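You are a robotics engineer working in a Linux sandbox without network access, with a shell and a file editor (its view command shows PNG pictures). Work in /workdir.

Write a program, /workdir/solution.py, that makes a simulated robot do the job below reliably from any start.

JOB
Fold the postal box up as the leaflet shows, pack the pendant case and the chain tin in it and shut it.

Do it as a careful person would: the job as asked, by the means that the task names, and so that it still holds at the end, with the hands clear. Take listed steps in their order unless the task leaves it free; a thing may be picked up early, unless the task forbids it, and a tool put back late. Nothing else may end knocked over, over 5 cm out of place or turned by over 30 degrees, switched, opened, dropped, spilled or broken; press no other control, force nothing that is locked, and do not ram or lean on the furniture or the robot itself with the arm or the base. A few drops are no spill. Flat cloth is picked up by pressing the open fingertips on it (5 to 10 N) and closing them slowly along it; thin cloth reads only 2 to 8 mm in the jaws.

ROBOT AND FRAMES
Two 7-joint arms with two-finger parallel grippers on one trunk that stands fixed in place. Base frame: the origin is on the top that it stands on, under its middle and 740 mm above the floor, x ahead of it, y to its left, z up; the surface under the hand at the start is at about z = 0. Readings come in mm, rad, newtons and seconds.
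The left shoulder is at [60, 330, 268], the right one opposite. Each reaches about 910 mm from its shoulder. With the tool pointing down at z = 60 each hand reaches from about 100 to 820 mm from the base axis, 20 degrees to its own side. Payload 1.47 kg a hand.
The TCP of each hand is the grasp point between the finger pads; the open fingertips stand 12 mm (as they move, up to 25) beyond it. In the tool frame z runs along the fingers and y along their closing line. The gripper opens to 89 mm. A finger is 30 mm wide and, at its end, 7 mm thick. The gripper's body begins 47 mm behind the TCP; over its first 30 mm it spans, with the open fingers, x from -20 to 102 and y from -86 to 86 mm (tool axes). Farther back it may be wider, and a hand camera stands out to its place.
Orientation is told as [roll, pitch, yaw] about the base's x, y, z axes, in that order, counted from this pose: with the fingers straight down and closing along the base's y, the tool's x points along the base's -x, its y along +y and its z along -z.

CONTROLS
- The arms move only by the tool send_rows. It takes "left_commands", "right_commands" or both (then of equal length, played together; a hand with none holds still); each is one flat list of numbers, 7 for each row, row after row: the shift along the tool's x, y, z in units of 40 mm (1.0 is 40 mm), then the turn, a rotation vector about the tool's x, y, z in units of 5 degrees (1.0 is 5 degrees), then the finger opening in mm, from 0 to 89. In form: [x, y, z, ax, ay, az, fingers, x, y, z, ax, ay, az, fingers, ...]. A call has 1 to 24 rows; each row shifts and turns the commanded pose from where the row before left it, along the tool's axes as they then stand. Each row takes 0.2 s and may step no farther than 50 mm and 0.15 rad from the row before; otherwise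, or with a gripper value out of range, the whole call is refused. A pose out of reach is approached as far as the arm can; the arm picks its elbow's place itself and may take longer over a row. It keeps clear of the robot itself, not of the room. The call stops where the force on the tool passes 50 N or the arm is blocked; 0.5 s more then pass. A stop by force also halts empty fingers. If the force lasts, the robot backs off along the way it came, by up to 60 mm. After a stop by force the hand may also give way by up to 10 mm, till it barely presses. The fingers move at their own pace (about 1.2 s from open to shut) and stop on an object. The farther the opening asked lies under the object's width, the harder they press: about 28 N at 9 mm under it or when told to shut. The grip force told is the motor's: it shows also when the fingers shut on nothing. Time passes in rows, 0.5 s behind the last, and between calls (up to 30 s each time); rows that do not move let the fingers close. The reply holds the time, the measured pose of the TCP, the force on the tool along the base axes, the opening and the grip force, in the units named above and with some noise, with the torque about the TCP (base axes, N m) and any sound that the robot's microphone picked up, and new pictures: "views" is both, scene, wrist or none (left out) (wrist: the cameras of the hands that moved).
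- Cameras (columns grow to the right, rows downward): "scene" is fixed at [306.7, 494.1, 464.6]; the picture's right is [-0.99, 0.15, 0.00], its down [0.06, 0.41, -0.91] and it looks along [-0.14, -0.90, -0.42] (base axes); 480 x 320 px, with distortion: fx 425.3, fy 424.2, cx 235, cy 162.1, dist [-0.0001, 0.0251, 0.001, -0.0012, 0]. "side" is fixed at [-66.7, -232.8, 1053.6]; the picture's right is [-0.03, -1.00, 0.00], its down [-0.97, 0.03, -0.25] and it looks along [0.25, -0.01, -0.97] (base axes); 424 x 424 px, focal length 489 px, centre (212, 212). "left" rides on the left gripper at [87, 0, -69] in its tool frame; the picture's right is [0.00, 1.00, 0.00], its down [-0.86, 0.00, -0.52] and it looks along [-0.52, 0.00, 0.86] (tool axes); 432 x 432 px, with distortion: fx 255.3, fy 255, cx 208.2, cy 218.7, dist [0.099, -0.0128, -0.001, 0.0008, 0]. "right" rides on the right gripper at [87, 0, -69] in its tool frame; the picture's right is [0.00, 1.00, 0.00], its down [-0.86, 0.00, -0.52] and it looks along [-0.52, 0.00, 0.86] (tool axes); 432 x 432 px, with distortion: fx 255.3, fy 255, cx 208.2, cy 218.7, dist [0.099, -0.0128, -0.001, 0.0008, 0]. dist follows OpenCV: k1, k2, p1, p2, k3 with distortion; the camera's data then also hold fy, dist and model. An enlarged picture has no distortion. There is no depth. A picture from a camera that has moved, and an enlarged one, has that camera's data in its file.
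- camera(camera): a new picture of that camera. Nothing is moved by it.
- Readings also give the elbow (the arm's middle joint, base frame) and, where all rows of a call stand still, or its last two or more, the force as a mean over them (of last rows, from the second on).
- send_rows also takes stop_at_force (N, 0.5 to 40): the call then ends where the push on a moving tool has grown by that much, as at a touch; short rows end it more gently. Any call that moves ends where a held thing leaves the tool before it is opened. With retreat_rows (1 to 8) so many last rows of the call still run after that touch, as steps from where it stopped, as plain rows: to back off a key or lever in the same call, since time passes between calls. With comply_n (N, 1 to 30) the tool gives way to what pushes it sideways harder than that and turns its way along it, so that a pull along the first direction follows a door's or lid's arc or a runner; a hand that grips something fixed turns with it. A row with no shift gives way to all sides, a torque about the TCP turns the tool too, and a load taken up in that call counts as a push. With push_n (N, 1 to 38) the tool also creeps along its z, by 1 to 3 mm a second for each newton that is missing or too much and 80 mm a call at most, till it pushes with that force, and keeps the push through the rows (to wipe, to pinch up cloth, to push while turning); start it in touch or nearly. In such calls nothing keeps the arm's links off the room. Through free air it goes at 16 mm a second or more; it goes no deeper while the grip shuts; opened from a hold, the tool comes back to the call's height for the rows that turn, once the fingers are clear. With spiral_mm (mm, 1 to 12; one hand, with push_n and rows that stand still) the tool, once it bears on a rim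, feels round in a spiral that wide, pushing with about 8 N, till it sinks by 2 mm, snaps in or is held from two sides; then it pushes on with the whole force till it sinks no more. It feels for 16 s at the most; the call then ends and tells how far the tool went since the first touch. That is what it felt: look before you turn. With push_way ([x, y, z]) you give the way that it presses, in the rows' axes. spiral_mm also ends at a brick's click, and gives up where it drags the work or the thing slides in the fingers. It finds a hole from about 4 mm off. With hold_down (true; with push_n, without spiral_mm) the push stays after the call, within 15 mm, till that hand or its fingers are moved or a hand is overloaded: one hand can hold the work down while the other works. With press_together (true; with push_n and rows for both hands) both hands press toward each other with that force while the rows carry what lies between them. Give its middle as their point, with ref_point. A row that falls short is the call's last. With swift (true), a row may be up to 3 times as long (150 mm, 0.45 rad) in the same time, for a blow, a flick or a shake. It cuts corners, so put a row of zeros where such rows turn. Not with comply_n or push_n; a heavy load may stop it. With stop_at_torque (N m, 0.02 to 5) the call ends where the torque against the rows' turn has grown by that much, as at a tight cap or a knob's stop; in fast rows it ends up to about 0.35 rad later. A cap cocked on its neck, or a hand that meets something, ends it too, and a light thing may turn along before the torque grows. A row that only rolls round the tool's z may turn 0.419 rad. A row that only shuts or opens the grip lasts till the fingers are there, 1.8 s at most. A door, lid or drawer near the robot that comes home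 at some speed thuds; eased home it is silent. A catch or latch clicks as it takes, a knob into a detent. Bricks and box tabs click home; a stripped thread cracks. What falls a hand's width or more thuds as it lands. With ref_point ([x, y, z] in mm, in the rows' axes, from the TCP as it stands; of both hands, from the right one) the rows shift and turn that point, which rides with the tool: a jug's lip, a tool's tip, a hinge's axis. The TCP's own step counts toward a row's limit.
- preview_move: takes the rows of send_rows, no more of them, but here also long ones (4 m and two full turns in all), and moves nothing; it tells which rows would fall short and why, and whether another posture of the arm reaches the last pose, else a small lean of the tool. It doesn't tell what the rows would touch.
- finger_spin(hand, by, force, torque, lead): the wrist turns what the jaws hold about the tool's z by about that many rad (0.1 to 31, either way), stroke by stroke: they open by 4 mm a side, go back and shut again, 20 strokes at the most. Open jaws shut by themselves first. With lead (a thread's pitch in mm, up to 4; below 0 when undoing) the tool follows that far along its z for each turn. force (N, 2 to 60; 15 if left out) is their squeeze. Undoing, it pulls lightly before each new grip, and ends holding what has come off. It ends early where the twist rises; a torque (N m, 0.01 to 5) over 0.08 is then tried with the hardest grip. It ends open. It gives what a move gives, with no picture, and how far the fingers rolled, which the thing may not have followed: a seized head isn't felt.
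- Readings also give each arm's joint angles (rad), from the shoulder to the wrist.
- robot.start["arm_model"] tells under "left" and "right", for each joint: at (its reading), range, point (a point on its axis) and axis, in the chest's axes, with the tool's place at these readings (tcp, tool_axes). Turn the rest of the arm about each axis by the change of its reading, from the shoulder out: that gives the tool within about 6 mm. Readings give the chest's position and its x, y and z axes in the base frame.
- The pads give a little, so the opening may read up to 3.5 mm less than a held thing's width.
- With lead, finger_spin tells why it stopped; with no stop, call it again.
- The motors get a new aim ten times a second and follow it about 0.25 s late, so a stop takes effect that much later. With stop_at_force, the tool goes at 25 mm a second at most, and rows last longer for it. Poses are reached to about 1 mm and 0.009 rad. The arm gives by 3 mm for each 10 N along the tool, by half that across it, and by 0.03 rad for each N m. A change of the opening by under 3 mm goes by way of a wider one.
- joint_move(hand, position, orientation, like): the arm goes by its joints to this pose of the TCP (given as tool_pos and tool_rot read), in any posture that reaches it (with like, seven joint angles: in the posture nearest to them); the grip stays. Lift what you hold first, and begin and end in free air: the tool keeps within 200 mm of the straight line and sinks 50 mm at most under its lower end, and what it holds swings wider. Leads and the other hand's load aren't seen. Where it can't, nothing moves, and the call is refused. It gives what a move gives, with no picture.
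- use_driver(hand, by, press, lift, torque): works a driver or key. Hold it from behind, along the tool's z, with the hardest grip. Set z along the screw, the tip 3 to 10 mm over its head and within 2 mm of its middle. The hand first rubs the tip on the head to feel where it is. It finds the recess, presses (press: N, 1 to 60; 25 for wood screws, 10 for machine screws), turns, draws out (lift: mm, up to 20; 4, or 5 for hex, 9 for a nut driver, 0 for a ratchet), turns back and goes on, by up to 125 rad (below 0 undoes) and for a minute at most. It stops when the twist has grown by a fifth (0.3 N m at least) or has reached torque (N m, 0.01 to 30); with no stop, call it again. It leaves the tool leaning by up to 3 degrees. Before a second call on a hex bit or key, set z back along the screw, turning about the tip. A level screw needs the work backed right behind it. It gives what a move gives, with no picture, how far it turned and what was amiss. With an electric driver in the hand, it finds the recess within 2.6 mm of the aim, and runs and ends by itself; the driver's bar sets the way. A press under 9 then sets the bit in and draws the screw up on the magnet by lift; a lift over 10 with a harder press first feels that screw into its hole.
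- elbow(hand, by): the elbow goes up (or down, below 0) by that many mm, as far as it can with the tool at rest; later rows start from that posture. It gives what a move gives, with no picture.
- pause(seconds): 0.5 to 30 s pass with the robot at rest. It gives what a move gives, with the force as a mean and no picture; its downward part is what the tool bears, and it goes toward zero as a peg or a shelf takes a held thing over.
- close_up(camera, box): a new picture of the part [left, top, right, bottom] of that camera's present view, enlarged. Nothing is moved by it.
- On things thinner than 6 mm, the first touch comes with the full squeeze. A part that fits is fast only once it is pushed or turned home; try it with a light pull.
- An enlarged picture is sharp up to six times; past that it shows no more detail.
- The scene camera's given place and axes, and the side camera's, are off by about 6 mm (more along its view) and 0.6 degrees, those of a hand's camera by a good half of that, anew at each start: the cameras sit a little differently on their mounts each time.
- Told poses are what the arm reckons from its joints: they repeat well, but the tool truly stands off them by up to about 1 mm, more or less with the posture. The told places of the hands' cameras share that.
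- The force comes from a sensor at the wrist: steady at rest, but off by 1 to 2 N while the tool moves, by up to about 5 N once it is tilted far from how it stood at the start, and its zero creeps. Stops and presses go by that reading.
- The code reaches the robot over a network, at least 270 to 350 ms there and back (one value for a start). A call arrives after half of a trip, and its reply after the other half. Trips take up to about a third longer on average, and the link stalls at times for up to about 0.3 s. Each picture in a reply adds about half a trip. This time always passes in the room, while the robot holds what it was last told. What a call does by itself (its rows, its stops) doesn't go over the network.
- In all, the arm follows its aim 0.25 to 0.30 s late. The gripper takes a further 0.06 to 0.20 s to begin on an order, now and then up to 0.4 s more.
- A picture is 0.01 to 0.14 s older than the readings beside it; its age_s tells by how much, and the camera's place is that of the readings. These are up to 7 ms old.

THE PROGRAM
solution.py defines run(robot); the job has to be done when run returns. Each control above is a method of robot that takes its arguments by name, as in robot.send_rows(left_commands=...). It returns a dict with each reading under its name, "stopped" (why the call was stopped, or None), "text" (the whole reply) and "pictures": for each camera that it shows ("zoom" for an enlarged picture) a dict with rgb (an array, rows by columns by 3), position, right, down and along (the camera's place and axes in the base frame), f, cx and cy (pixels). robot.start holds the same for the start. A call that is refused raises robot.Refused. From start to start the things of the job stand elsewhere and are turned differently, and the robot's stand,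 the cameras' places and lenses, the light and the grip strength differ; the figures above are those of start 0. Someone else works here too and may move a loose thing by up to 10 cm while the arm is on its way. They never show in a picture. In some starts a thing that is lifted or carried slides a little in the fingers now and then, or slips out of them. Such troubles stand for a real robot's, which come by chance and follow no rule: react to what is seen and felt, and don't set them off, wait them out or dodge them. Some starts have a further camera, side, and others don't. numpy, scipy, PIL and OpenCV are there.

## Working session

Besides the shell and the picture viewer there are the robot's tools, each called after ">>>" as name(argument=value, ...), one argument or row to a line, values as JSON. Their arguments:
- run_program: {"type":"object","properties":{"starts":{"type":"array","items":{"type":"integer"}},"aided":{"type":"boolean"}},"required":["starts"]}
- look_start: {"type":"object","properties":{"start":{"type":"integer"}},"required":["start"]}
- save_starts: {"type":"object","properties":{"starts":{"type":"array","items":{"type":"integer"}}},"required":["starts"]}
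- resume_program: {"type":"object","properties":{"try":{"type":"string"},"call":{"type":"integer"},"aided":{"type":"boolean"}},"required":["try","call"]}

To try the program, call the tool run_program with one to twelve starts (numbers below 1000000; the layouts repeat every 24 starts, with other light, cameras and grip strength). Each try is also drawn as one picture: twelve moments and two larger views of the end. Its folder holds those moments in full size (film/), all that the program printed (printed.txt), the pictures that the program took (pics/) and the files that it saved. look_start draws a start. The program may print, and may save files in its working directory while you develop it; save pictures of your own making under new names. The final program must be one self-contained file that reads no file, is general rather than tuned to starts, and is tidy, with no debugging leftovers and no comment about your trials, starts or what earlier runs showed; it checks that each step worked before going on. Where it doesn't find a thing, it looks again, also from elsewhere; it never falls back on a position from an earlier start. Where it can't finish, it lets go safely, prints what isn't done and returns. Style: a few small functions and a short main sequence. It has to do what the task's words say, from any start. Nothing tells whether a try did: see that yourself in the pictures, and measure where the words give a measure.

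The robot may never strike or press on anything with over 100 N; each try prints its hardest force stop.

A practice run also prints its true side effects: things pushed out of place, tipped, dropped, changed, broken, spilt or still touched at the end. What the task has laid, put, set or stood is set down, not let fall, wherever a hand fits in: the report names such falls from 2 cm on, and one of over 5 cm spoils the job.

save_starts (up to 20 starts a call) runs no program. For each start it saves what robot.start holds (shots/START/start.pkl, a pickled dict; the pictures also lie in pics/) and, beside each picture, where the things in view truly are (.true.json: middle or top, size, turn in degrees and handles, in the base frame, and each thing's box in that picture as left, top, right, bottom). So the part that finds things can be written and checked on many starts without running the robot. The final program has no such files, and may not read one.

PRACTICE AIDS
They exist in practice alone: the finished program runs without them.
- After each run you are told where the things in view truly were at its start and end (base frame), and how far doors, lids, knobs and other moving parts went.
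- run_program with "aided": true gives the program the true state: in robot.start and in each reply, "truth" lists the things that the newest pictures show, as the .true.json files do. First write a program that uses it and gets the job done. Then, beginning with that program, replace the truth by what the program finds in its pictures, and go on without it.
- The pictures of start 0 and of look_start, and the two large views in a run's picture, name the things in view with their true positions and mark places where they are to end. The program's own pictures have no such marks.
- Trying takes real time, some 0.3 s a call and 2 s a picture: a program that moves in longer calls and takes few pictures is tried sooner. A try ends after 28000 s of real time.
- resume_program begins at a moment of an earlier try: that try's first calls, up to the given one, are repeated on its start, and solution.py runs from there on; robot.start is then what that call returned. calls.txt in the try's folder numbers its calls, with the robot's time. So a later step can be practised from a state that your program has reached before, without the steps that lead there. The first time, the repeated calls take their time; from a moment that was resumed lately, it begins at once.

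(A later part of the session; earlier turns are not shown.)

>>> run_program(
  starts=[50,61,68,69,60,55,49,51,62,65],
  aided=true,
)

```text
start 50: the program ran to its end; ended at 25 s after 15 calls; force stops 0; side effects: none; picture: runs/045_start50/film.png
truly, at the start (base frame, mm): postal box middle [138.0, 157.0, 2.0], turned 114.0 degrees; pendant case middle [104.0, 505.0, 19.0], turned 99.0 degrees; postal box inside top [136.0, 156.0, 3.0], turned 114.0 degrees; chain tin middle [197.0, 519.0, 18.0], turned 99.0 degrees; postal box left front ear middle [273.0, 95.0, 2.0], turned to -0.0 degrees (shut 90.0, open 0.0); postal box inner wall middle [279.0, 220.0, 2.0], turned to -0.0 degrees (shut 90.0, open 0.0); order board middle [151.0, 512.0, 5.0], turned 99.0 degrees; postal box wall top middle [253.0, 209.0, 2.0], turned to -0.0 degrees (shut 90.0, open 0.0); postal box left side middle [184.0, 54.0, 2.0], turned to -0.0 degrees (shut 90.0, open 0.0); postal box front wall middle [226.0, 197.0, 2.0], turned to -0.0 degrees (shut 90.0, open 0.0); postal box left back ear middle [96.0, 15.0, 2.0], turned to 0.0 degrees (shut 90.0, open 0.0); postal box right front ear middle [181.0, 299.0, 2.0], turned to -0.0 degrees (shut 90.0, open 0.0)
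truly, at the end (base frame, mm): postal box middle [138.0, 157.0, 2.0], turned 114.0 degrees; pendant case middle [104.0, 505.0, 19.0], turned 99.0 degrees; postal box inside top [136.0, 156.0, 3.0], turned 114.0 degrees; chain tin middle [197.0, 519.0, 18.0], turned 99.0 degrees; postal box inner wall middle [279.0, 220.0, 2.0], turned to -0.0 degrees (shut 90.0, open 0.0); postal box wall top middle [253.0, 209.0, 2.0], turned to -0.0 degrees (shut 90.0, open 0.0); postal box front wall middle [226.0, 197.0, 2.0], turned to -0.0 degrees (shut 90.0, open 0.0); postal box left front ear middle [273.0, 95.0, 2.0], turned to -0.0 degrees (shut 90.0, open 0.0); postal box right front ear middle [181.0, 299.0, 2.0], turned to -0.0 degrees (shut 90.0, open 0.0); postal box left side middle [184.0, 54.0, 2.0], turned to -0.0 degrees (shut 90.0, open 0.0); postal box right side middle [92.0, 259.0, 2.0], turned to -0.0 degrees (shut 90.0, open 0.0); postal box back wall middle [49.0, 117.0, 2.0], turned to -0.0 degrees (shut 90.0, open 0.0); postal box left back ear middle [96.0, 15.0, 2.0], turned to 0.0 degrees (shut 90.0, open 0.0); postal box right back ear middle [4.0, 219.0, 2.0], turned to 0.0 degrees (shut 90.0, open 0.0)
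truly, parts that move: postal box left front ear turns from 90 (shut) to 0 (open) degrees: -0 at the start, -0 to -0 on the way, -0 at the end; postal box inner wall turns from 90 (shut) to 0 (open) degrees: -0 at the start, -0 to -0 on the way, -0 at the end; postal box wall top turns from 90 (shut) to 0 (open) degrees: -0 at the start, -0 to -0 on the way, -0 at the end; postal box left side turns from 90 (shut) to 0 (open) degrees: -0 at the start, -0 to -0 on the way, -0 at the end; postal box front wall turns from 90 (shut) to 0 (open) degrees: -0 at the start, -0 to -0 on the way, -0 at the end; postal box left back ear turns from 90 (shut) to 0 (open) degrees: 0 at the start, 0 to 0 on the way, 0 at the end; postal box right front ear turns from 90 (shut) to 0 (open) degrees: -0 at the start, -0 to -0 on the way, -0 at the end; postal box right side turns from 90 (shut) to 0 (open) degrees: -0 at the start, -0 to -0 on the way, -0 at the end
CRASH

start 61: the program ran to its end; ended at 25 s after 15 calls; force stops 0; side effects: none; picture: runs/045_start61/film.png
truly, at the start (base frame, mm): postal box middle [145.0, 136.0, 2.0], turned 75.0 degrees; pendant case middle [206.0, 528.0, 19.0], turned -36.0 degrees; postal box inside top [143.0, 136.0, 3.0], turned 75.0 degrees; chain tin middle [151.0, 452.0, 18.0], turned -36.0 degrees; postal box inner wall middle [294.0, 96.0, 2.0], turned to -0.0 degrees (shut 90.0, open 0.0); postal box wall top middle [267.0, 103.0, 2.0], turned to -0.0 degrees (shut 90.0, open 0.0); postal box front wall middle [239.0, 111.0, 2.0], turned to -0.0 degrees (shut 90.0, open 0.0); postal box right front ear middle [268.0, 219.0, 2.0], turned to -0.0 degrees (shut 90.0, open 0.0); postal box left front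 ear middle [210.0, 2.0, 2.0], turned to -0.0 degrees (shut 90.0, open 0.0); order board middle [179.0, 490.0, 5.0], turned -36.0 degrees; postal box right side middle [174.0, 244.0, 2.0], turned to -0.0 degrees (shut 90.0, open 0.0); postal box left side middle [116.0, 27.0, 2.0], turned to -0.0 degrees (shut 90.0, open 0.0)
truly, at the end (base frame, mm): postal box middle [145.0, 136.0, 2.0], turned 75.0 degrees; pendant case middle [206.0, 528.0, 19.0], turned -36.0 degrees; postal box inside top [143.0, 136.0, 3.0], turned 75.0 degrees; chain tin middle [151.0, 452.0, 18.0], turned -36.0 degrees; postal box right front ear middle [268.0, 219.0, 2.0], turned to -0.0 degrees (shut 90.0, open 0.0); postal box wall top middle [267.0, 103.0, 2.0], turned to -0.0 degrees (shut 90.0, open 0.0); postal box inner wall middle [294.0, 96.0, 2.0], turned to -0.0 degrees (shut 90.0, open 0.0); postal box right side middle [174.0, 244.0, 2.0], turned to -0.0 degrees (shut 90.0, open 0.0); postal box front wall middle [239.0, 111.0, 2.0], turned to -0.0 degrees (shut 90.0, open 0.0); postal box right back ear middle [80.0, 269.0, 2.0], turned to 0.0 degrees (shut 90.0, open 0.0); postal box left front ear middle [210.0, 2.0, 2.0], turned to -0.0 degrees (shut 90.0, open 0.0); postal box back wall middle [51.0, 161.0, 2.0], turned to -0.0 degrees (shut 90.0, open 0.0); postal box left side middle [116.0, 27.0, 2.0], turned to -0.0 degrees (shut 90.0, open 0.0); order board middle [179.0, 490.0, 5.0], turned -36.0 degrees
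truly, parts that move: postal box inner wall turns from 90 (shut) to 0 (open) degrees: -0 at the start, -0 to -0 on the way, -0 at the end; postal box wall top turns from 90 (shut) to 0 (open) degrees: -0 at the start, -0 to -0 on the way, -0 at the end; postal box front wall turns from 90 (shut) to 0 (open) degrees: -0 at the start, -0 to -0 on the way, -0 at the end; postal box right front ear turns from 90 (shut) to 0 (open) degrees: -0 at the start, -0 to -0 on the way, -0 at the end; postal box left front ear turns from 90 (shut) to 0 (open) degrees: -0 at the start, -0 to -0 on the way, -0 at the end; postal box right side turns from 90 (shut) to 0 (open) degrees: -0 at the start, -0 to -0 on the way, -0 at the end; postal box left side turns from 90 (shut) to 0 (open) degrees: -0 at the start, -0 to -0 on the way, -0 at the end; postal box right back ear turns from 90 (shut) to 0 (open) degrees: 0 at the start, 0 to 0 on the way, 0 at the end
CRASH

start 68: the program ran to its end; ended at 24 s after 15 calls; force stops 0; side effects: none; picture: runs/045_start68/film.png
truly, at the start (base frame, mm): postal box middle [94.0, -184.0, 2.0], turned 89.0 degrees; pendant case middle [119.0, 198.0, 19.0], turned 9.0 degrees; postal box inside top [93.0, -184.0, 3.0], turned 89.0 degrees; chain tin middle [134.0, 105.0, 18.0], turned 9.0 degrees; postal box inner wall middle [249.0, -187.0, 2.0], turned to -0.0 degrees (shut 90.0, open 0.0); postal box wall top middle [221.0, -186.0, 2.0], turned to -0.0 degrees (shut 90.0, open 0.0); postal box left front ear middle [190.0, -298.0, 2.0], turned to -0.0 degrees (shut 90.0, open 0.0); postal box front wall middle [192.0, -186.0, 2.0], turned to -0.0 degrees (shut 90.0, open 0.0); postal box right front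 ear middle [194.0, -74.0, 2.0], turned to -0.0 degrees (shut 90.0, open 0.0); order board middle [126.0, 151.0, 5.0], turned 9.0 degrees; postal box left side middle [93.0, -296.0, 2.0], turned to -0.0 degrees (shut 90.0, open 0.0)
truly, at the end (base frame, mm): postal box middle [94.0, -184.0, 2.0], turned 89.0 degrees; pendant case middle [119.0, 198.0, 19.0], turned 9.0 degrees; postal box inside top [93.0, -184.0, 3.0], turned 89.0 degrees; chain tin middle [134.0, 105.0, 18.0], turned 9.0 degrees; postal box inner wall middle [249.0, -187.0, 2.0], turned to -0.0 degrees (shut 90.0, open 0.0); postal box wall top middle [221.0, -186.0, 2.0], turned to -0.0 degrees (shut 90.0, open 0.0); postal box front wall middle [192.0, -186.0, 2.0], turned to -0.0 degrees (shut 90.0, open 0.0); postal box left front ear middle [190.0, -298.0, 2.0], turned to -0.0 degrees (shut 90.0, open 0.0); postal box right front ear middle [194.0, -74.0, 2.0], turned to -0.0 degrees (shut 90.0, open 0.0); order board middle [126.0, 151.0, 5.0], turned 9.0 degrees; postal box left side middle [93.0, -296.0, 2.0], turned to -0.0 degrees (shut 90.0, open 0.0); postal box right side middle [96.0, -72.0, 2.0], turned to -0.0 degrees (shut 90.0, open 0.0)
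truly, parts that move: postal box inner wall turns from 90 (shut) to 0 (open) degrees: -0 at the start, -0 to -0 on the way, -0 at the end; postal box wall top turns from 90 (shut) to 0 (open) degrees: -0 at the start, -0 to -0 on the way, -0 at the end; postal box left front ear turns from 90 (shut) to 0 (open) degrees: -0 at the start, -0 to -0 on the way, -0 at the end; postal box front wall turns from 90 (shut) to 0 (open) degrees: -0 at the start, -0 to -0 on the way, -0 at the end; postal box right front ear turns from 90 (shut) to 0 (open) degrees: -0 at the start, -0 to -0 on the way, -0 at the end; postal box left side turns from 90 (shut) to 0 (open) degrees: -0 at the start, -0 to -0 on the way, -0 at the end; postal box right side turns from 90 (shut) to 0 (open) degrees: -0 at the start, -0 to -0 on the way, -0 at the end
CRASH

start 69: the program ran to its end; ended at 24 s after 15 calls; force stops 0; side effects: none; picture: runs/045_start69/film.png
truly, at the start (base frame, mm): postal box middle [69.0, 164.0, 2.0], turned -71.0 degrees; pendant case middle [215.0, -76.0, 19.0], turned -15.0 degrees; postal box inside top [71.0, 165.0, 3.0], turned -71.0 degrees; chain tin middle [191.0, -167.0, 18.0], turned -15.0 degrees; postal box leaflet middle [534.0, 173.0, 133.0], turned -87.0 degrees; postal box lid flap middle [331.0, 255.0, 2.0], turned to 0.0 degrees (shut 90.0, open 0.0); postal box lid middle [248.0, 227.0, 2.0], turned to 0.0 degrees (shut 90.0, open 0.0); postal box right lid wing middle [284.0, 132.0, 2.0], turned to 0.0 degrees (shut 90.0, open 0.0); postal box left lid wing middle [218.0, 323.0, 2.0], turned to 0.0 degrees (shut 90.0, open 0.0); order board middle [203.0, -122.0, 5.0], turned -15.0 degrees; postal box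 back wall middle [161.0, 196.0, 2.0], turned to -0.0 degrees (shut 90.0, open 0.0); postal box right back ear middle [198.0, 90.0, 2.0], turned to 0.0 degrees (shut 90.0, open 0.0); postal box left back ear middle [124.0, 302.0, 2.0], turned to 0.0 degrees (shut 90.0, open 0.0)
truly, at the end (base frame, mm): postal box middle [69.0, 164.0, 2.0], turned -71.0 degrees; pendant case middle [215.0, -76.0, 19.0], turned -15.0 degrees; postal box inside top [71.0, 165.0, 3.0], turned -71.0 degrees; chain tin middle [191.0, -167.0, 18.0], turned -15.0 degrees; postal box lid flap middle [331.0, 255.0, 2.0], turned to 0.0 degrees (shut 90.0, open 0.0); postal box leaflet middle [534.0, 173.0, 133.0], turned -87.0 degrees; postal box lid middle [248.0, 227.0, 2.0], turned to 0.0 degrees (shut 90.0, open 0.0); postal box right lid wing middle [284.0, 132.0, 2.0], turned to 0.0 degrees (shut 90.0, open 0.0); postal box left lid wing middle [218.0, 323.0, 2.0], turned to 0.0 degrees (shut 90.0, open 0.0); order board middle [203.0, -122.0, 5.0], turned -15.0 degrees; postal box back wall middle [161.0, 196.0, 2.0], turned to -0.0 degrees (shut 90.0, open 0.0); postal box right back ear middle [198.0, 90.0, 2.0], turned to 0.0 degrees (shut 90.0, open 0.0); postal box left back ear middle [124.0, 302.0, 2.0], turned to 0.0 degrees (shut 90.0, open 0.0); postal box right side middle [106.0, 59.0, 2.0], turned to -0.0 degrees (shut 90.0, open 0.0); postal box left side middle [33.0, 270.0, 2.0], turned to -0.0 degrees (shut 90.0, open 0.0)
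truly, parts that move: postal box lid flap turns from 90 (shut) to 0 (open) degrees: 0 at the start, 0 to 0 on the way, 0 at the end; postal box lid turns from 90 (shut) to 0 (open) degrees: 0 at the start, 0 to 0 on the way, 0 at the end; postal box right lid wing turns from 90 (shut) to 0 (open) degrees: 0 at the start, 0 to 0 on the way, 0 at the end; postal box left lid wing turns from 90 (shut) to 0 (open) degrees: 0 at the start, 0 to 0 on the way, 0 at the end; postal box back wall turns from 90 (shut) to 0 (open) degrees: -0 at the start, -0 to -0 on the way, -0 at the end; postal box right back ear turns from 90 (shut) to 0 (open) degrees: 0 at the start, 0 to 0 on the way, 0 at the end; postal box left back ear turns from 90 (shut) to 0 (open) degrees: 0 at the start, 0 to 0 on the way, 0 at the end; postal box right side turns from 90 (shut) to 0 (open) degrees: -0 at the start, -0 to -0 on the way, -0 at the end
CRASH

start 60: the program ran to its end; ended at 27 s after 15 calls; force stops 0; side effects: none; picture: runs/045_start60/film.png
truly, at the start (base frame, mm): postal box middle [132.0, 172.0, 2.0], turned -98.0 degrees; pendant case middle [241.0, -149.0, 19.0], turned -75.0 degrees; postal box inside top [134.0, 172.0, 3.0], turned -98.0 degrees; chain tin middle [150.0, -173.0, 18.0], turned -75.0 degrees; postal box leaflet middle [587.0, 235.0, 133.0], turned -84.0 degrees; postal box right lid wing middle [308.0, 44.0, 2.0], turned to 0.0 degrees (shut 90.0, open 0.0); postal box lid flap middle [406.0, 132.0, 2.0], turned to 0.0 degrees (shut 90.0, open 0.0); postal box right back ear middle [211.0, 47.0, 2.0], turned to 0.0 degrees (shut 90.0, open 0.0); postal box lid middle [319.0, 145.0, 2.0], turned to 0.0 degrees (shut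 90.0, open 0.0); postal box left lid wing middle [337.0, 244.0, 2.0], turned to 0.0 degrees (shut 90.0, open 0.0); order board middle [195.0, -161.0, 5.0], turned -75.0 degrees; postal box back wall middle [228.0, 158.0, 2.0], turned to -0.0 degrees (shut 90.0, open 0.0); postal box left back ear middle [244.0, 269.0, 2.0], turned to 0.0 degrees (shut 90.0, open 0.0); postal box right side middle [116.0, 61.0, 2.0], turned to -0.0 degrees (shut 90.0, open 0.0)
truly, at the end (base frame, mm): postal box middle [132.0, 172.0, 2.0], turned -98.0 degrees; pendant case middle [241.0, -149.0, 19.0], turned -75.0 degrees; postal box inside top [134.0, 172.0, 3.0], turned -98.0 degrees; chain tin middle [150.0, -173.0, 18.0], turned -75.0 degrees; postal box left lid wing middle [337.0, 244.0, 2.0], turned to 0.0 degrees (shut 90.0, open 0.0); postal box left back ear middle [244.0, 269.0, 2.0], turned to 0.0 degrees (shut 90.0, open 0.0); postal box lid middle [319.0, 145.0, 2.0], turned to 0.0 degrees (shut 90.0, open 0.0); postal box back wall middle [228.0, 158.0, 2.0], turned to -0.0 degrees (shut 90.0, open 0.0); order board middle [195.0, -161.0, 5.0], turned -75.0 degrees; postal box lid flap middle [406.0, 132.0, 2.0], turned to 0.0 degrees (shut 90.0, open 0.0); postal box leaflet middle [587.0, 235.0, 133.0], turned -84.0 degrees; postal box left side middle [149.0, 283.0, 2.0], turned to -0.0 degrees (shut 90.0, open 0.0); postal box right lid wing middle [308.0, 44.0, 2.0], turned to 0.0 degrees (shut 90.0, open 0.0); postal box right back ear middle [211.0, 47.0, 2.0], turned to 0.0 degrees (shut 90.0, open 0.0); postal box right side middle [116.0, 61.0, 2.0], turned to -0.0 degrees (shut 90.0, open 0.0); postal box front wall middle [36.0, 187.0, 2.0], turned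 to -0.0 degrees (shut 90.0, open 0.0)
truly, parts that move: postal box right lid wing turns from 90 (shut) to 0 (open) degrees: 0 at the start, 0 to 0 on the way, 0 at the end; postal box lid flap turns from 90 (shut) to 0 (open) degrees: 0 at the start, 0 to 0 on the way, 0 at the end; postal box right back ear turns from 90 (shut) to 0 (open) degrees: 0 at the start, 0 to 0 on the way, 0 at the end; postal box lid turns from 90 (shut) to 0 (open) degrees: 0 at the start, 0 to 0 on the way, 0 at the end; postal box left lid wing turns from 90 (shut) to 0 (open) degrees: 0 at the start, 0 to 0 on the way, 0 at the end; postal box back wall turns from 90 (shut) to 0 (open) degrees: -0 at the start, -0 to -0 on the way, -0 at the end; postal box left back ear turns from 90 (shut) to 0 (open) degrees: 0 at the start, 0 to 0 on the way, 0 at the end; postal box right side turns from 90 (shut) to 0 (open) degrees: -0 at the start, -0 to -0 on the way, -0 at the end
CRASH

start 55: the program ran to its end; ended at 23 s after 15 calls; force stops 0; side effects: none; picture: runs/045_start55/film.png
truly, at the start (base frame, mm): postal box middle [186.0, 140.0, 2.0], turned -54.0 degrees; pendant case middle [184.0, -195.0, 19.0], turned -168.0 degrees; postal box inside top [188.0, 141.0, 3.0], turned -54.0 degrees; chain tin middle [163.0, -103.0, 18.0], turned -168.0 degrees; postal box lid middle [338.0, 252.0, 2.0], turned to 0.0 degrees (shut 90.0, open 0.0); postal box leaflet middle [601.0, 235.0, 133.0], turned -94.0 degrees; postal box lid flap middle [409.0, 304.0, 2.0], turned to 0.0 degrees (shut 90.0, open 0.0); postal box right lid wing middle [401.0, 173.0, 2.0], turned to 0.0 degrees (shut 90.0, open 0.0); postal box back wall middle [264.0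, 197.0, 2.0], turned to -0.0 degrees (shut 90.0, open 0.0); postal box left lid wing middle [281.0, 335.0, 2.0], turned to 0.0 degrees (shut 90.0, open 0.0); postal box right back ear middle [331.0, 107.0, 2.0], turned to 0.0 degrees (shut 90.0, open 0.0); postal box left back ear middle [197.0, 287.0, 2.0], turned to 0.0 degrees (shut 90.0, open 0.0); postal box right side middle [253.0, 49.0, 2.0], turned to -0.0 degrees (shut 90.0, open 0.0); order board middle [173.0, -149.0, 5.0], turned -168.0 degrees; postal box right front ear middle [174.0, -8.0, 2.0], turned to -0.0 degrees (shut 90.0, open 0.0); postal box left side middle [119.0, 230.0, 2.0], turned to -0.0 degrees (shut 90.0, open 0.0)
truly, at the end (base frame, mm): postal box middle [186.0, 140.0, 2.0], turned -54.0 degrees; pendant case middle [184.0, -195.0, 19.0], turned -168.0 degrees; postal box inside top [188.0, 141.0, 3.0], turned -54.0 degrees; chain tin middle [163.0, -103.0, 18.0], turned -168.0 degrees; postal box lid middle [338.0, 252.0, 2.0], turned to 0.0 degrees (shut 90.0, open 0.0); postal box back wall middle [264.0, 197.0, 2.0], turned to -0.0 degrees (shut 90.0, open 0.0); postal box right lid wing middle [401.0, 173.0, 2.0], turned to 0.0 degrees (shut 90.0, open 0.0); postal box left lid wing middle [281.0, 335.0, 2.0], turned to 0.0 degrees (shut 90.0, open 0.0); postal box lid flap middle [409.0, 304.0, 2.0], turned to 0.0 degrees (shut 90.0, open 0.0); postal box right back ear middle [331.0, 107.0, 2.0], turned to 0.0 degrees (shut 90.0, open 0.0); postal box left back ear middle [197.0, 287.0, 2.0], turned to 0.0 degrees (shut 90.0, open 0.0); order board middle [173.0, -149.0, 5.0], turned -168.0 degrees; postal box leaflet middle [601.0, 235.0, 133.0], turned -94.0 degrees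; postal box right side middle [253.0, 49.0, 2.0], turned to -0.0 degrees (shut 90.0, open 0.0); postal box left side middle [119.0, 230.0, 2.0], turned to -0.0 degrees (shut 90.0, open 0.0); postal box front wall middle [108.0, 82.0, 2.0], turned to -0.0 degrees (shut 90.0, open 0.0)
truly, parts that move: postal box lid turns from 90 (shut) to 0 (open) degrees: 0 at the start, 0 to 0 on the way, 0 at the end; postal box lid flap turns from 90 (shut) to 0 (open) degrees: 0 at the start, 0 to 0 on the way, 0 at the end; postal box right lid wing turns from 90 (shut) to 0 (open) degrees: 0 at the start, 0 to 0 on the way, 0 at the end; postal box back wall turns from 90 (shut) to 0 (open) degrees: -0 at the start, -0 to -0 on the way, -0 at the end; postal box left lid wing turns from 90 (shut) to 0 (open) degrees: 0 at the start, 0 to 0 on the way, 0 at the end; postal box right back ear turns from 90 (shut) to 0 (open) degrees: 0 at the start, 0 to 0 on the way, 0 at the end; postal box left back ear turns from 90 (shut) to 0 (open) degrees: 0 at the start, 0 to 0 on the way, 0 at the end; postal box right side turns from 90 (shut) to 0 (open) degrees: -0 at the start, -0 to -0 on the way, -0 at the end
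CRASH

start 49: the program ran to its end; ended at 3 s after 4 calls; force stops 0; side effects: none; picture: runs/045_start49/film.png
truly, at the start (base frame, mm): postal box middle [145.0, 159.0, 2.0], turned -79.0 degrees; pendant case middle [245.0, -72.0, 19.0], turned -101.0 degrees; postal box inside top [147.0, 159.0, 3.0], turned -79.0 degrees; chain tin middle [153.0, -55.0, 18.0], turned -101.0 degrees; postal box leaflet middle [581.0, 173.0, 133.0], turned -93.0 degrees; postal box left lid wing middle [315.0, 295.0, 2.0], turned to 0.0 degrees (shut 90.0, open 0.0); postal box lid flap middle [417.0, 211.0, 2.0], turned to 0.0 degrees (shut 90.0, open 0.0); postal box lid middle [331.0, 195.0, 2.0], turned to 0.0 degrees (shut 90.0, open 0.0); postal box right lid wing middle [353.0, 96.0, 2.0], turned to 0.0 degrees (shut 90.0, open 0.0); postal box left back ear middle [219.0, 287.0, 2.0], turned to 0.0 degrees (shut 90.0, open 0.0); postal box back wall middle [241.0, 177.0, 2.0], turned to -0.0 degrees (shut 90.0, open 0.0); postal box right back ear middle [261.0, 67.0, 2.0], turned to 0.0 degrees (shut 90.0, open 0.0); postal box left side middle [124.0, 269.0, 2.0], turned to -0.0 degrees (shut 90.0, open 0.0); order board middle [199.0, -64.0, 5.0], turned -101.0 degrees; postal box right side middle [166.0, 48.0, 2.0], turned to -0.0 degrees (shut 90.0, open 0.0)
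truly, at the end (base frame, mm): postal box middle [145.0, 159.0, 2.0], turned -79.0 degrees; pendant case middle [245.0, -72.0, 19.0], turned -101.0 degrees; postal box inside top [147.0, 159.0, 3.0], turned -79.0 degrees; chain tin middle [153.0, -55.0, 18.0], turned -101.0 degrees; postal box left lid wing middle [315.0, 295.0, 2.0], turned to 0.0 degrees (shut 90.0, open 0.0); postal box leaflet middle [581.0, 173.0, 133.0], turned -93.0 degrees; postal box lid flap middle [417.0, 211.0, 2.0], turned to 0.0 degrees (shut 90.0, open 0.0); postal box lid middle [331.0, 195.0, 2.0], turned to 0.0 degrees (shut 90.0, open 0.0); postal box left back ear middle [219.0, 287.0, 2.0], turned to 0.0 degrees (shut 90.0, open 0.0); postal box right lid wing middle [353.0, 96.0, 2.0], turned to 0.0 degrees (shut 90.0, open 0.0); postal box back wall middle [241.0, 177.0, 2.0], turned to -0.0 degrees (shut 90.0, open 0.0); postal box right back ear middle [261.0, 67.0, 2.0], turned to 0.0 degrees (shut 90.0, open 0.0); postal box left side middle [124.0, 269.0, 2.0], turned to -0.0 degrees (shut 90.0, open 0.0); order board middle [199.0, -64.0, 5.0], turned -101.0 degrees; postal box right side middle [166.0, 48.0, 2.0], turned to -0.0 degrees (shut 90.0, open 0.0)
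truly, parts that move: postal box left lid wing turns from 90 (shut) to 0 (open) degrees: 0 at the start, 0 to 0 on the way, 0 at the end; postal box lid flap turns from 90 (shut) to 0 (open) degrees: 0 at the start, 0 to 0 on the way, 0 at the end; postal box lid turns from 90 (shut) to 0 (open) degrees: 0 at the start, 0 to 0 on the way, 0 at the end; postal box right lid wing turns from 90 (shut) to 0 (open) degrees: 0 at the start, 0 to 0 on the way, 0 at the end; postal box left back ear turns from 90 (shut) to 0 (open) degrees: 0 at the start, 0 to 0 on the way, 0 at the end; postal box back wall turns from 90 (shut) to 0 (open) degrees: -0 at the start, -0 to -0 on the way, -0 at the end; postal box right back ear turns from 90 (shut) to 0 (open) degrees: 0 at the start, 0 to 0 on the way, 0 at the end; postal box left side turns from 90 (shut) to 0 (open) degrees: -0 at the start, -0 to -0 on the way, -0 at the end
giving up, stopped (right hand): the arm was blocked; the commanded pose is now the measured one; not done: right side, left side, right front ear, right back ear, left front ear, left back ear, front wall, inner wall, back wall, right wing, left wing, flap, pendant case, chain tin, lid, lid's edge

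start 51: the program ran to its end; ended at 24 s after 15 calls; force stops 0; side effects: none; picture: runs/045_start51/film.png
truly, at the start (base frame, mm): postal box middle [176.0, 117.0, 2.0], turned -77.0 degrees; pendant case middle [174.0, -179.0, 19.0], turned 121.0 degrees; postal box inside top [178.0, 117.0, 3.0], turned -77.0 degrees; chain tin middle [255.0, -130.0, 18.0], turned 121.0 degrees; postal box leaflet middle [573.0, 54.0, 133.0], turned -94.0 degrees; postal box lid flap middle [446.0, 178.0, 2.0], turned to 0.0 degrees (shut 90.0, open 0.0); postal box lid middle [361.0, 158.0, 2.0], turned to 0.0 degrees (shut 90.0, open 0.0); postal box left lid wing middle [342.0, 258.0, 2.0], turned to 0.0 degrees (shut 90.0, open 0.0); postal box right lid wing middle [386.0, 60.0, 2.0], turned to 0.0 degrees (shut 90.0, open 0.0); postal box back wall middle [271.0, 138.0, 2.0], turned to -0.0 degrees (shut 90.0, open 0.0); order board middle [215.0, -154.0, 5.0], turned 121.0 degrees; postal box right back ear middle [295.0, 29.0, 2.0], turned to 0.0 degrees (shut 90.0, open 0.0); postal box left back ear middle [246.0, 247.0, 2.0], turned to 0.0 degrees (shut 90.0, open 0.0); postal box right side middle [201.0, 8.0, 2.0], turned to -0.0 degrees (shut 90.0, open 0.0); postal box left side middle [151.0, 226.0, 2.0], turned to -0.0 degrees (shut 90.0, open 0.0); postal box right front ear middle [105.0, -14.0, 2.0], turned to -0.0 degrees (shut 90.0, open 0.0)
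truly, at the end (base frame, mm): postal box middle [176.0, 117.0, 2.0], turned -77.0 degrees; pendant case middle [174.0, -179.0, 19.0], turned 121.0 degrees; postal box inside top [178.0, 117.0, 3.0], turned -77.0 degrees; chain tin middle [255.0, -130.0, 18.0], turned 121.0 degrees; postal box left lid wing middle [342.0, 258.0, 2.0], turned to 0.0 degrees (shut 90.0, open 0.0); postal box left back ear middle [246.0, 247.0, 2.0], turned to 0.0 degrees (shut 90.0, open 0.0); postal box lid middle [361.0, 158.0, 2.0], turned to 0.0 degrees (shut 90.0, open 0.0); postal box back wall middle [271.0, 138.0, 2.0], turned to -0.0 degrees (shut 90.0, open 0.0); order board middle [215.0, -154.0, 5.0], turned 121.0 degrees; postal box lid flap middle [446.0, 178.0, 2.0], turned to 0.0 degrees (shut 90.0, open 0.0); postal box left side middle [151.0, 226.0, 2.0], turned to -0.0 degrees (shut 90.0, open 0.0); postal box right lid wing middle [386.0, 60.0, 2.0], turned to 0.0 degrees (shut 90.0, open 0.0); postal box right back ear middle [295.0, 29.0, 2.0], turned to 0.0 degrees (shut 90.0, open 0.0); postal box leaflet middle [573.0, 54.0, 133.0], turned -94.0 degrees; postal box right side middle [201.0, 8.0, 2.0], turned to -0.0 degrees (shut 90.0, open 0.0); postal box left front ear middle [56.0, 205.0, 2.0], turned to -0.0 degrees (shut 90.0, open 0.0)
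truly, parts that move: postal box lid flap turns from 90 (shut) to 0 (open) degrees: 0 at the start, 0 to 0 on the way, 0 at the end; postal box lid turns from 90 (shut) to 0 (open) degrees: 0 at the start, 0 to 0 on the way, 0 at the end; postal box left lid wing turns from 90 (shut) to 0 (open) degrees: 0 at the start, 0 to 0 on the way, 0 at the end; postal box right lid wing turns from 90 (shut) to 0 (open) degrees: 0 at the start, 0 to 0 on the way, 0 at the end; postal box back wall turns from 90 (shut) to 0 (open) degrees: -0 at the start, -0 to -0 on the way, -0 at the end; postal box right back ear turns from 90 (shut) to 0 (open) degrees: 0 at the start, 0 to 0 on the way, 0 at the end; postal box left back ear turns from 90 (shut) to 0 (open) degrees: 0 at the start, 0 to 0 on the way, 0 at the end; postal box right side turns from 90 (shut) to 0 (open) degrees: -0 at the start, -0 to -0 on the way, -0 at the end
CRASH

start 62: the program ran to its end; ended at 27 s after 15 calls; force stops 0; side effects: none; picture: runs/045_start62/film.png
truly, at the start (base frame, mm): postal box middle [248.0, 96.0, 2.0], turned 56.0 degrees; pendant case middle [271.0, -249.0, 19.0], turned -110.0 degrees; postal box inside top [247.0, 97.0, 3.0], turned 56.0 degrees; chain tin middle [183.0, -217.0, 18.0], turned -110.0 degrees; postal box inner wall middle [376.0, 9.0, 2.0], turned to -0.0 degrees (shut 90.0, open 0.0); postal box wall top middle [353.0, 25.0, 2.0], turned to -0.0 degrees (shut 90.0, open 0.0); postal box front wall middle [329.0, 41.0, 2.0], turned to -0.0 degrees (shut 90.0, open 0.0); postal box right front ear middle [392.0, 134.0, 2.0], turned to -0.0 degrees (shut 90.0, open 0.0); postal box leaflet middle [570.0, 175.0, 133.0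], turned -91.0 degrees; postal box left front ear middle [266.0, -51.0, 2.0], turned to -0.0 degrees (shut 90.0, open 0.0); postal box right side middle [312.0, 189.0, 2.0], turned to -0.0 degrees (shut 90.0, open 0.0); postal box left side middle [185.0, 4.0, 2.0], turned to -0.0 degrees (shut 90.0, open 0.0); order board middle [227.0, -233.0, 5.0], turned -110.0 degrees; postal box back wall middle [168.0, 151.0, 2.0], turned to -0.0 degrees (shut 90.0, open 0.0); postal box right back ear middle [231.0, 243.0, 2.0], turned to 0.0 degrees (shut 90.0, open 0.0); postal box left back ear middle [105.0, 58.0, 2.0], turned to 0.0 degrees (shut 90.0, open 0.0)
truly, at the end (base frame, mm): postal box middle [248.0, 96.0, 2.0], turned 56.0 degrees; pendant case middle [271.0, -249.0, 19.0], turned -110.0 degrees; postal box inside top [247.0, 97.0, 3.0], turned 56.0 degrees; chain tin middle [183.0, -217.0, 18.0], turned -110.0 degrees; postal box right side middle [312.0, 189.0, 2.0], turned to -0.0 degrees (shut 90.0, open 0.0); order board middle [227.0, -233.0, 5.0], turned -110.0 degrees; postal box right back ear middle [231.0, 243.0, 2.0], turned to 0.0 degrees (shut 90.0, open 0.0); postal box right front ear middle [392.0, 134.0, 2.0], turned to -0.0 degrees (shut 90.0, open 0.0); postal box leaflet middle [570.0, 175.0, 133.0], turned -91.0 degrees; postal box back wall middle [168.0, 151.0, 2.0], turned to -0.0 degrees (shut 90.0, open 0.0); postal box right lid wing middle [146.0, 288.0, 2.0], turned to 0.0 degrees (shut 90.0, open 0.0); postal box left front ear middle [266.0, -51.0, 2.0], turned to -0.0 degrees (shut 90.0, open 0.0); postal box front wall middle [329.0, 41.0, 2.0], turned to -0.0 degrees (shut 90.0, open 0.0); postal box wall top middle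 [353.0, 25.0, 2.0], turned to -0.0 degrees (shut 90.0, open 0.0); postal box lid middle [92.0, 203.0, 2.0], turned to 0.0 degrees (shut 90.0, open 0.0); postal box inner wall middle [376.0, 9.0, 2.0], turned to -0.0 degrees (shut 90.0, open 0.0)
truly, parts that move: postal box inner wall turns from 90 (shut) to 0 (open) degrees: -0 at the start, -0 to -0 on the way, -0 at the end; postal box wall top turns from 90 (shut) to 0 (open) degrees: -0 at the start, -0 to -0 on the way, -0 at the end; postal box front wall turns from 90 (shut) to 0 (open) degrees: -0 at the start, -0 to -0 on the way, -0 at the end; postal box right front ear turns from 90 (shut) to 0 (open) degrees: -0 at the start, -0 to -0 on the way, -0 at the end; postal box left front ear turns from 90 (shut) to 0 (open) degrees: -0 at the start, -0 to -0 on the way, -0 at the end; postal box right side turns from 90 (shut) to 0 (open) degrees: -0 at the start, -0 to -0 on the way, -0 at the end; postal box left side turns from 90 (shut) to 0 (open) degrees: -0 at the start, -0 to -0 on the way, -0 at the end; postal box back wall turns from 90 (shut) to 0 (open) degrees: -0 at the start, -0 to -0 on the way, -0 at the end
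CRASH

start 65: the program ran to its end; ended at 24 s after 15 calls; force stops 0; side effects: none; picture: runs/045_start65/film.png
truly, at the start (base frame, mm): postal box middle [178.0, 119.0, 2.0], turned -61.0 degrees; pendant case middle [279.0, -198.0, 19.0], turned -21.0 degrees; postal box inside top [180.0, 120.0, 3.0], turned -61.0 degrees; chain tin middle [246.0, -286.0, 18.0], turned -21.0 degrees; postal box leaflet middle [617.0, 131.0, 133.0], turned -90.0 degrees; postal box right lid wing middle [395.0, 124.0, 2.0], turned to 0.0 degrees (shut 90.0, open 0.0); postal box lid flap middle [420.0, 254.0, 2.0], turned to 0.0 degrees (shut 90.0, open 0.0); postal box lid middle [344.0, 211.0, 2.0], turned to 0.0 degrees (shut 90.0, open 0.0); postal box right back ear middle [317.0, 68.0, 2.0], turned to 0.0 degrees (shut 90.0, open 0.0); postal box back wall middle [263.0, 167.0, 2.0], turned to -0.0 degrees (shut 90.0, open 0.0); postal box left lid wing middle [297.0, 301.0, 2.0], turned to 0.0 degrees (shut 90.0, open 0.0); order board middle [262.0, -242.0, 5.0], turned -21.0 degrees; postal box left back ear middle [208.0, 264.0, 2.0], turned to 0.0 degrees (shut 90.0, open 0.0); postal box right side middle [232.0, 21.0, 2.0], turned to -0.0 degrees (shut 90.0, open 0.0); postal box left side middle [124.0, 218.0, 2.0], turned to -0.0 degrees (shut 90.0, open 0.0); postal box right front ear middle [147.0, -26.0, 2.0], turned to -0.0 degrees (shut 90.0, open 0.0)
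truly, at the end (base frame, mm): postal box middle [178.0, 119.0, 2.0], turned -61.0 degrees; pendant case middle [279.0, -198.0, 19.0], turned -21.0 degrees; postal box inside top [180.0, 120.0, 3.0], turned -61.0 degrees; chain tin middle [246.0, -286.0, 18.0], turned -21.0 degrees; order board middle [262.0, -242.0, 5.0], turned -21.0 degrees; postal box lid middle [344.0, 211.0, 2.0], turned to 0.0 degrees (shut 90.0, open 0.0); postal box left lid wing middle [297.0, 301.0, 2.0], turned to 0.0 degrees (shut 90.0, open 0.0); postal box back wall middle [263.0, 167.0, 2.0], turned to -0.0 degrees (shut 90.0, open 0.0); postal box left back ear middle [208.0, 264.0, 2.0], turned to 0.0 degrees (shut 90.0, open 0.0); postal box lid flap middle [420.0, 254.0, 2.0], turned to 0.0 degrees (shut 90.0, open 0.0); postal box right lid wing middle [395.0, 124.0, 2.0], turned to 0.0 degrees (shut 90.0, open 0.0); postal box right back ear middle [317.0, 68.0, 2.0], turned to 0.0 degrees (shut 90.0, open 0.0); postal box left side middle [124.0, 218.0, 2.0], turned to -0.0 degrees (shut 90.0, open 0.0); postal box right side middle [232.0, 21.0, 2.0], turned to -0.0 degrees (shut 90.0, open 0.0); postal box leaflet middle [617.0, 131.0, 133.0], turned -90.0 degrees; postal box right front ear middle [147.0, -26.0, 2.0], turned to -0.0 degrees (shut 90.0, open 0.0)
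truly, parts that move: postal box right lid wing turns from 90 (shut) to 0 (open) degrees: 0 at the start, 0 to 0 on the way, 0 at the end; postal box lid flap turns from 90 (shut) to 0 (open) degrees: 0 at the start, 0 to 0 on the way, 0 at the end; postal box lid turns from 90 (shut) to 0 (open) degrees: 0 at the start, 0 to 0 on the way, 0 at the end; postal box right back ear turns from 90 (shut) to 0 (open) degrees: 0 at the start, 0 to 0 on the way, 0 at the end; postal box back wall turns from 90 (shut) to 0 (open) degrees: -0 at the start, -0 to -0 on the way, -0 at the end; postal box left lid wing turns from 90 (shut) to 0 (open) degrees: 0 at the start, 0 to 0 on the way, 0 at the end; postal box left back ear turns from 90 (shut) to 0 (open) degrees: 0 at the start, 0 to 0 on the way, 0 at the end; postal box right side turns from 90 (shut) to 0 (open) degrees: -0 at the start, -0 to -0 on the way, -0 at the end
CRASH
```

```bash
cd /workdir; tail -12 runs/045_start50/log.txt | cut -c1-220; echo; cat runs/045_start49/log.txt | cut -c1-250; cat runs/045_start49/calls.txt | cut -c1-300
```

```text
    ~~~~~~~~~~~~^^
  File "solution.py", line 2023, in <lambda>
    old=getattr(cls,name); setattr(cls,name,lambda s,*a,**k:f(old,s,*a,**k))
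                                                            ~^^^^^^^^^^^^^^
  File "solution.py", line 2053, in _
    pickle.dump(dict(sight={k:v for k,v in g.__dict__.items() if k not in('arms','tracker','room')},tracker=g.tracker.__dict__,stages=[[x.name for x in st] for st in s.stages],
    ~~~~~~~~~~~^^^^^^^^^^^^^^^^^^^^^^^^^^^^^^^^^^^^^^^^^^^^^^^^^^^^^^^^^^^^^^^^^^^^^^^^^^^^^^^^^^^^^^^^^^^^^^^^^^^^^^^^^^^^^^^^^^^^^^^^^^^^^^^^^^^^^^^^^^^^^^^^^^^^^^^^^^^^^^^^^
                     aims={h:tuple(a) for h,a in s.arms.aims.items()},reading={k:v for k,v in s.arms.reading.items() if k!='pictures'}),open(f'snap{r.n}.pkl','wb'))
                     ^^^^^^^^^^^^^^^^^^^^^^^^^^^^^^^^^^^^^^^^^^^^^^^^^^^^^^^^^^^^^^^^^^^^^^^^^^^^^^^^^^^^^^^^^^^^^^^^^^^^^^^^^^^^^^^^^^^^^^^^^^^^^^^^^^^^^^^^^^^^^^^
_pickle.PicklingError: Can't pickle <class '<run_path>.View'>: import of module '<run_path>' failed

#15 t20 END [137.8 156.6 114.4] {'inner wall': -0.0, 'wall top': -0.0, 'front wall': -0.0, 'left front ear': -0.0, 'right front ear': -0.0, 'left side': -0.0, 'right side': -0.0, 'back wall': -0.0, 'left back ear': 0.0, 

#1 t1    jo r [456.4   2.5 323.6] F[-0.2  0.   0.2] g88.8 e19 STOP stopped (right hand): the arm was blocked; the commanded pose is now the measured one 
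#4 t1 END [145.1 158.6 -79. ] {'left wing': 0.0, 'flap': 0.0, 'lid': 0.0, 'left back ear': 0.0, 'right wing': 0.0, 'back wall': -0.0, 'right back ear': 0.0, 'left side': -0.0, 'right side': -0.0}
1 1.3 s joint_move
2 1.8 s camera
3 2.5 s camera
4 3.1 s camera
```

View /workdir/runs/045_start49/film.png

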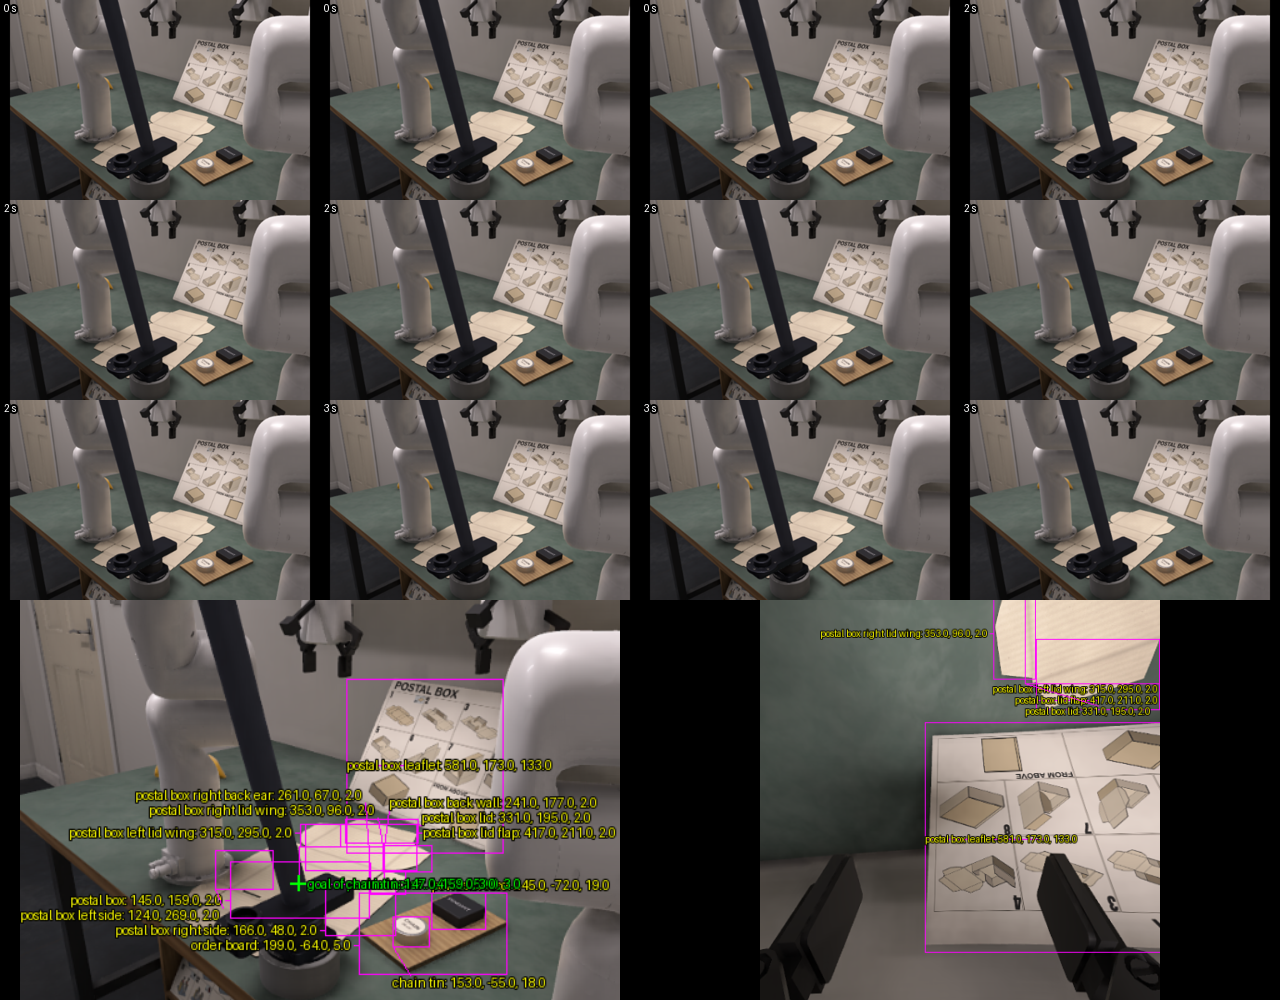

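>>> save_starts(
  starts=[49,73,97,121,100,101,102,103,104,105,106,107,108,109,110,111,112,113,114,115],
)

```text
shots/49: start.pkl, pics/000_scene.true.json, pics/000_right.true.json, pics/000_left.true.json, pics/000_side.true.json
shots/73: start.pkl, pics/000_scene.true.json, pics/000_right.true.json, pics/000_left.true.json, pics/000_side.true.json
shots/97: start.pkl, pics/000_scene.true.json, pics/000_right.true.json, pics/000_left.true.json, pics/000_side.true.json
shots/121: start.pkl, pics/000_scene.true.json, pics/000_right.true.json, pics/000_left.true.json, pics/000_side.true.json
shots/100: start.pkl, pics/000_scene.true.json, pics/000_right.true.json, pics/000_left.true.json, pics/000_side.true.json
shots/101: start.pkl, pics/000_scene.true.json, pics/000_right.true.json, pics/000_left.true.json, pics/000_side.true.json
shots/102: start.pkl, pics/000_scene.true.json, pics/000_right.true.json, pics/000_left.true.json, pics/000_side.true.json
shots/103: start.pkl, pics/000_scene.true.json, pics/000_right.true.json, pics/000_left.true.json, pics/000_side.true.json
shots/104: start.pkl, pics/000_scene.true.json, pics/000_right.true.json, pics/000_left.true.json, pics/000_side.true.json
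shots/105: start.pkl, pics/000_scene.true.json, pics/000_right.true.json, pics/000_left.true.json, pics/000_side.true.json
shots/106: start.pkl, pics/000_scene.true.json, pics/000_right.true.json, pics/000_left.true.json, pics/000_side.true.json
shots/107: start.pkl, pics/000_scene.true.json, pics/000_right.true.json, pics/000_left.true.json, pics/000_side.true.json
shots/108: start.pkl, pics/000_scene.true.json, pics/000_right.true.json, pics/000_left.true.json, pics/000_side.true.json
shots/109: start.pkl, pics/000_scene.true.json, pics/000_right.true.json, pics/000_left.true.json, pics/000_side.true.json
shots/110: start.pkl, pics/000_scene.true.json, pics/000_right.true.json, pics/000_left.true.json, pics/000_side.true.json
shots/111: start.pkl, pics/000_scene.true.json, pics/000_right.true.json, pics/000_left.true.json, pics/000_side.true.json
shots/112: start.pkl, pics/000_scene.true.json, pics/000_right.true.json, pics/000_left.true.json, pics/000_side.true.json
shots/113: start.pkl, pics/000_scene.true.json, pics/000_right.true.json, pics/000_left.true.json, pics/000_side.true.json
shots/114: start.pkl, pics/000_scene.true.json, pics/000_right.true.json, pics/000_left.true.json, pics/000_side.true.json
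shots/115: start.pkl, pics/000_scene.true.json, pics/000_right.true.json, pics/000_left.true.json, pics/000_side.true.json
```

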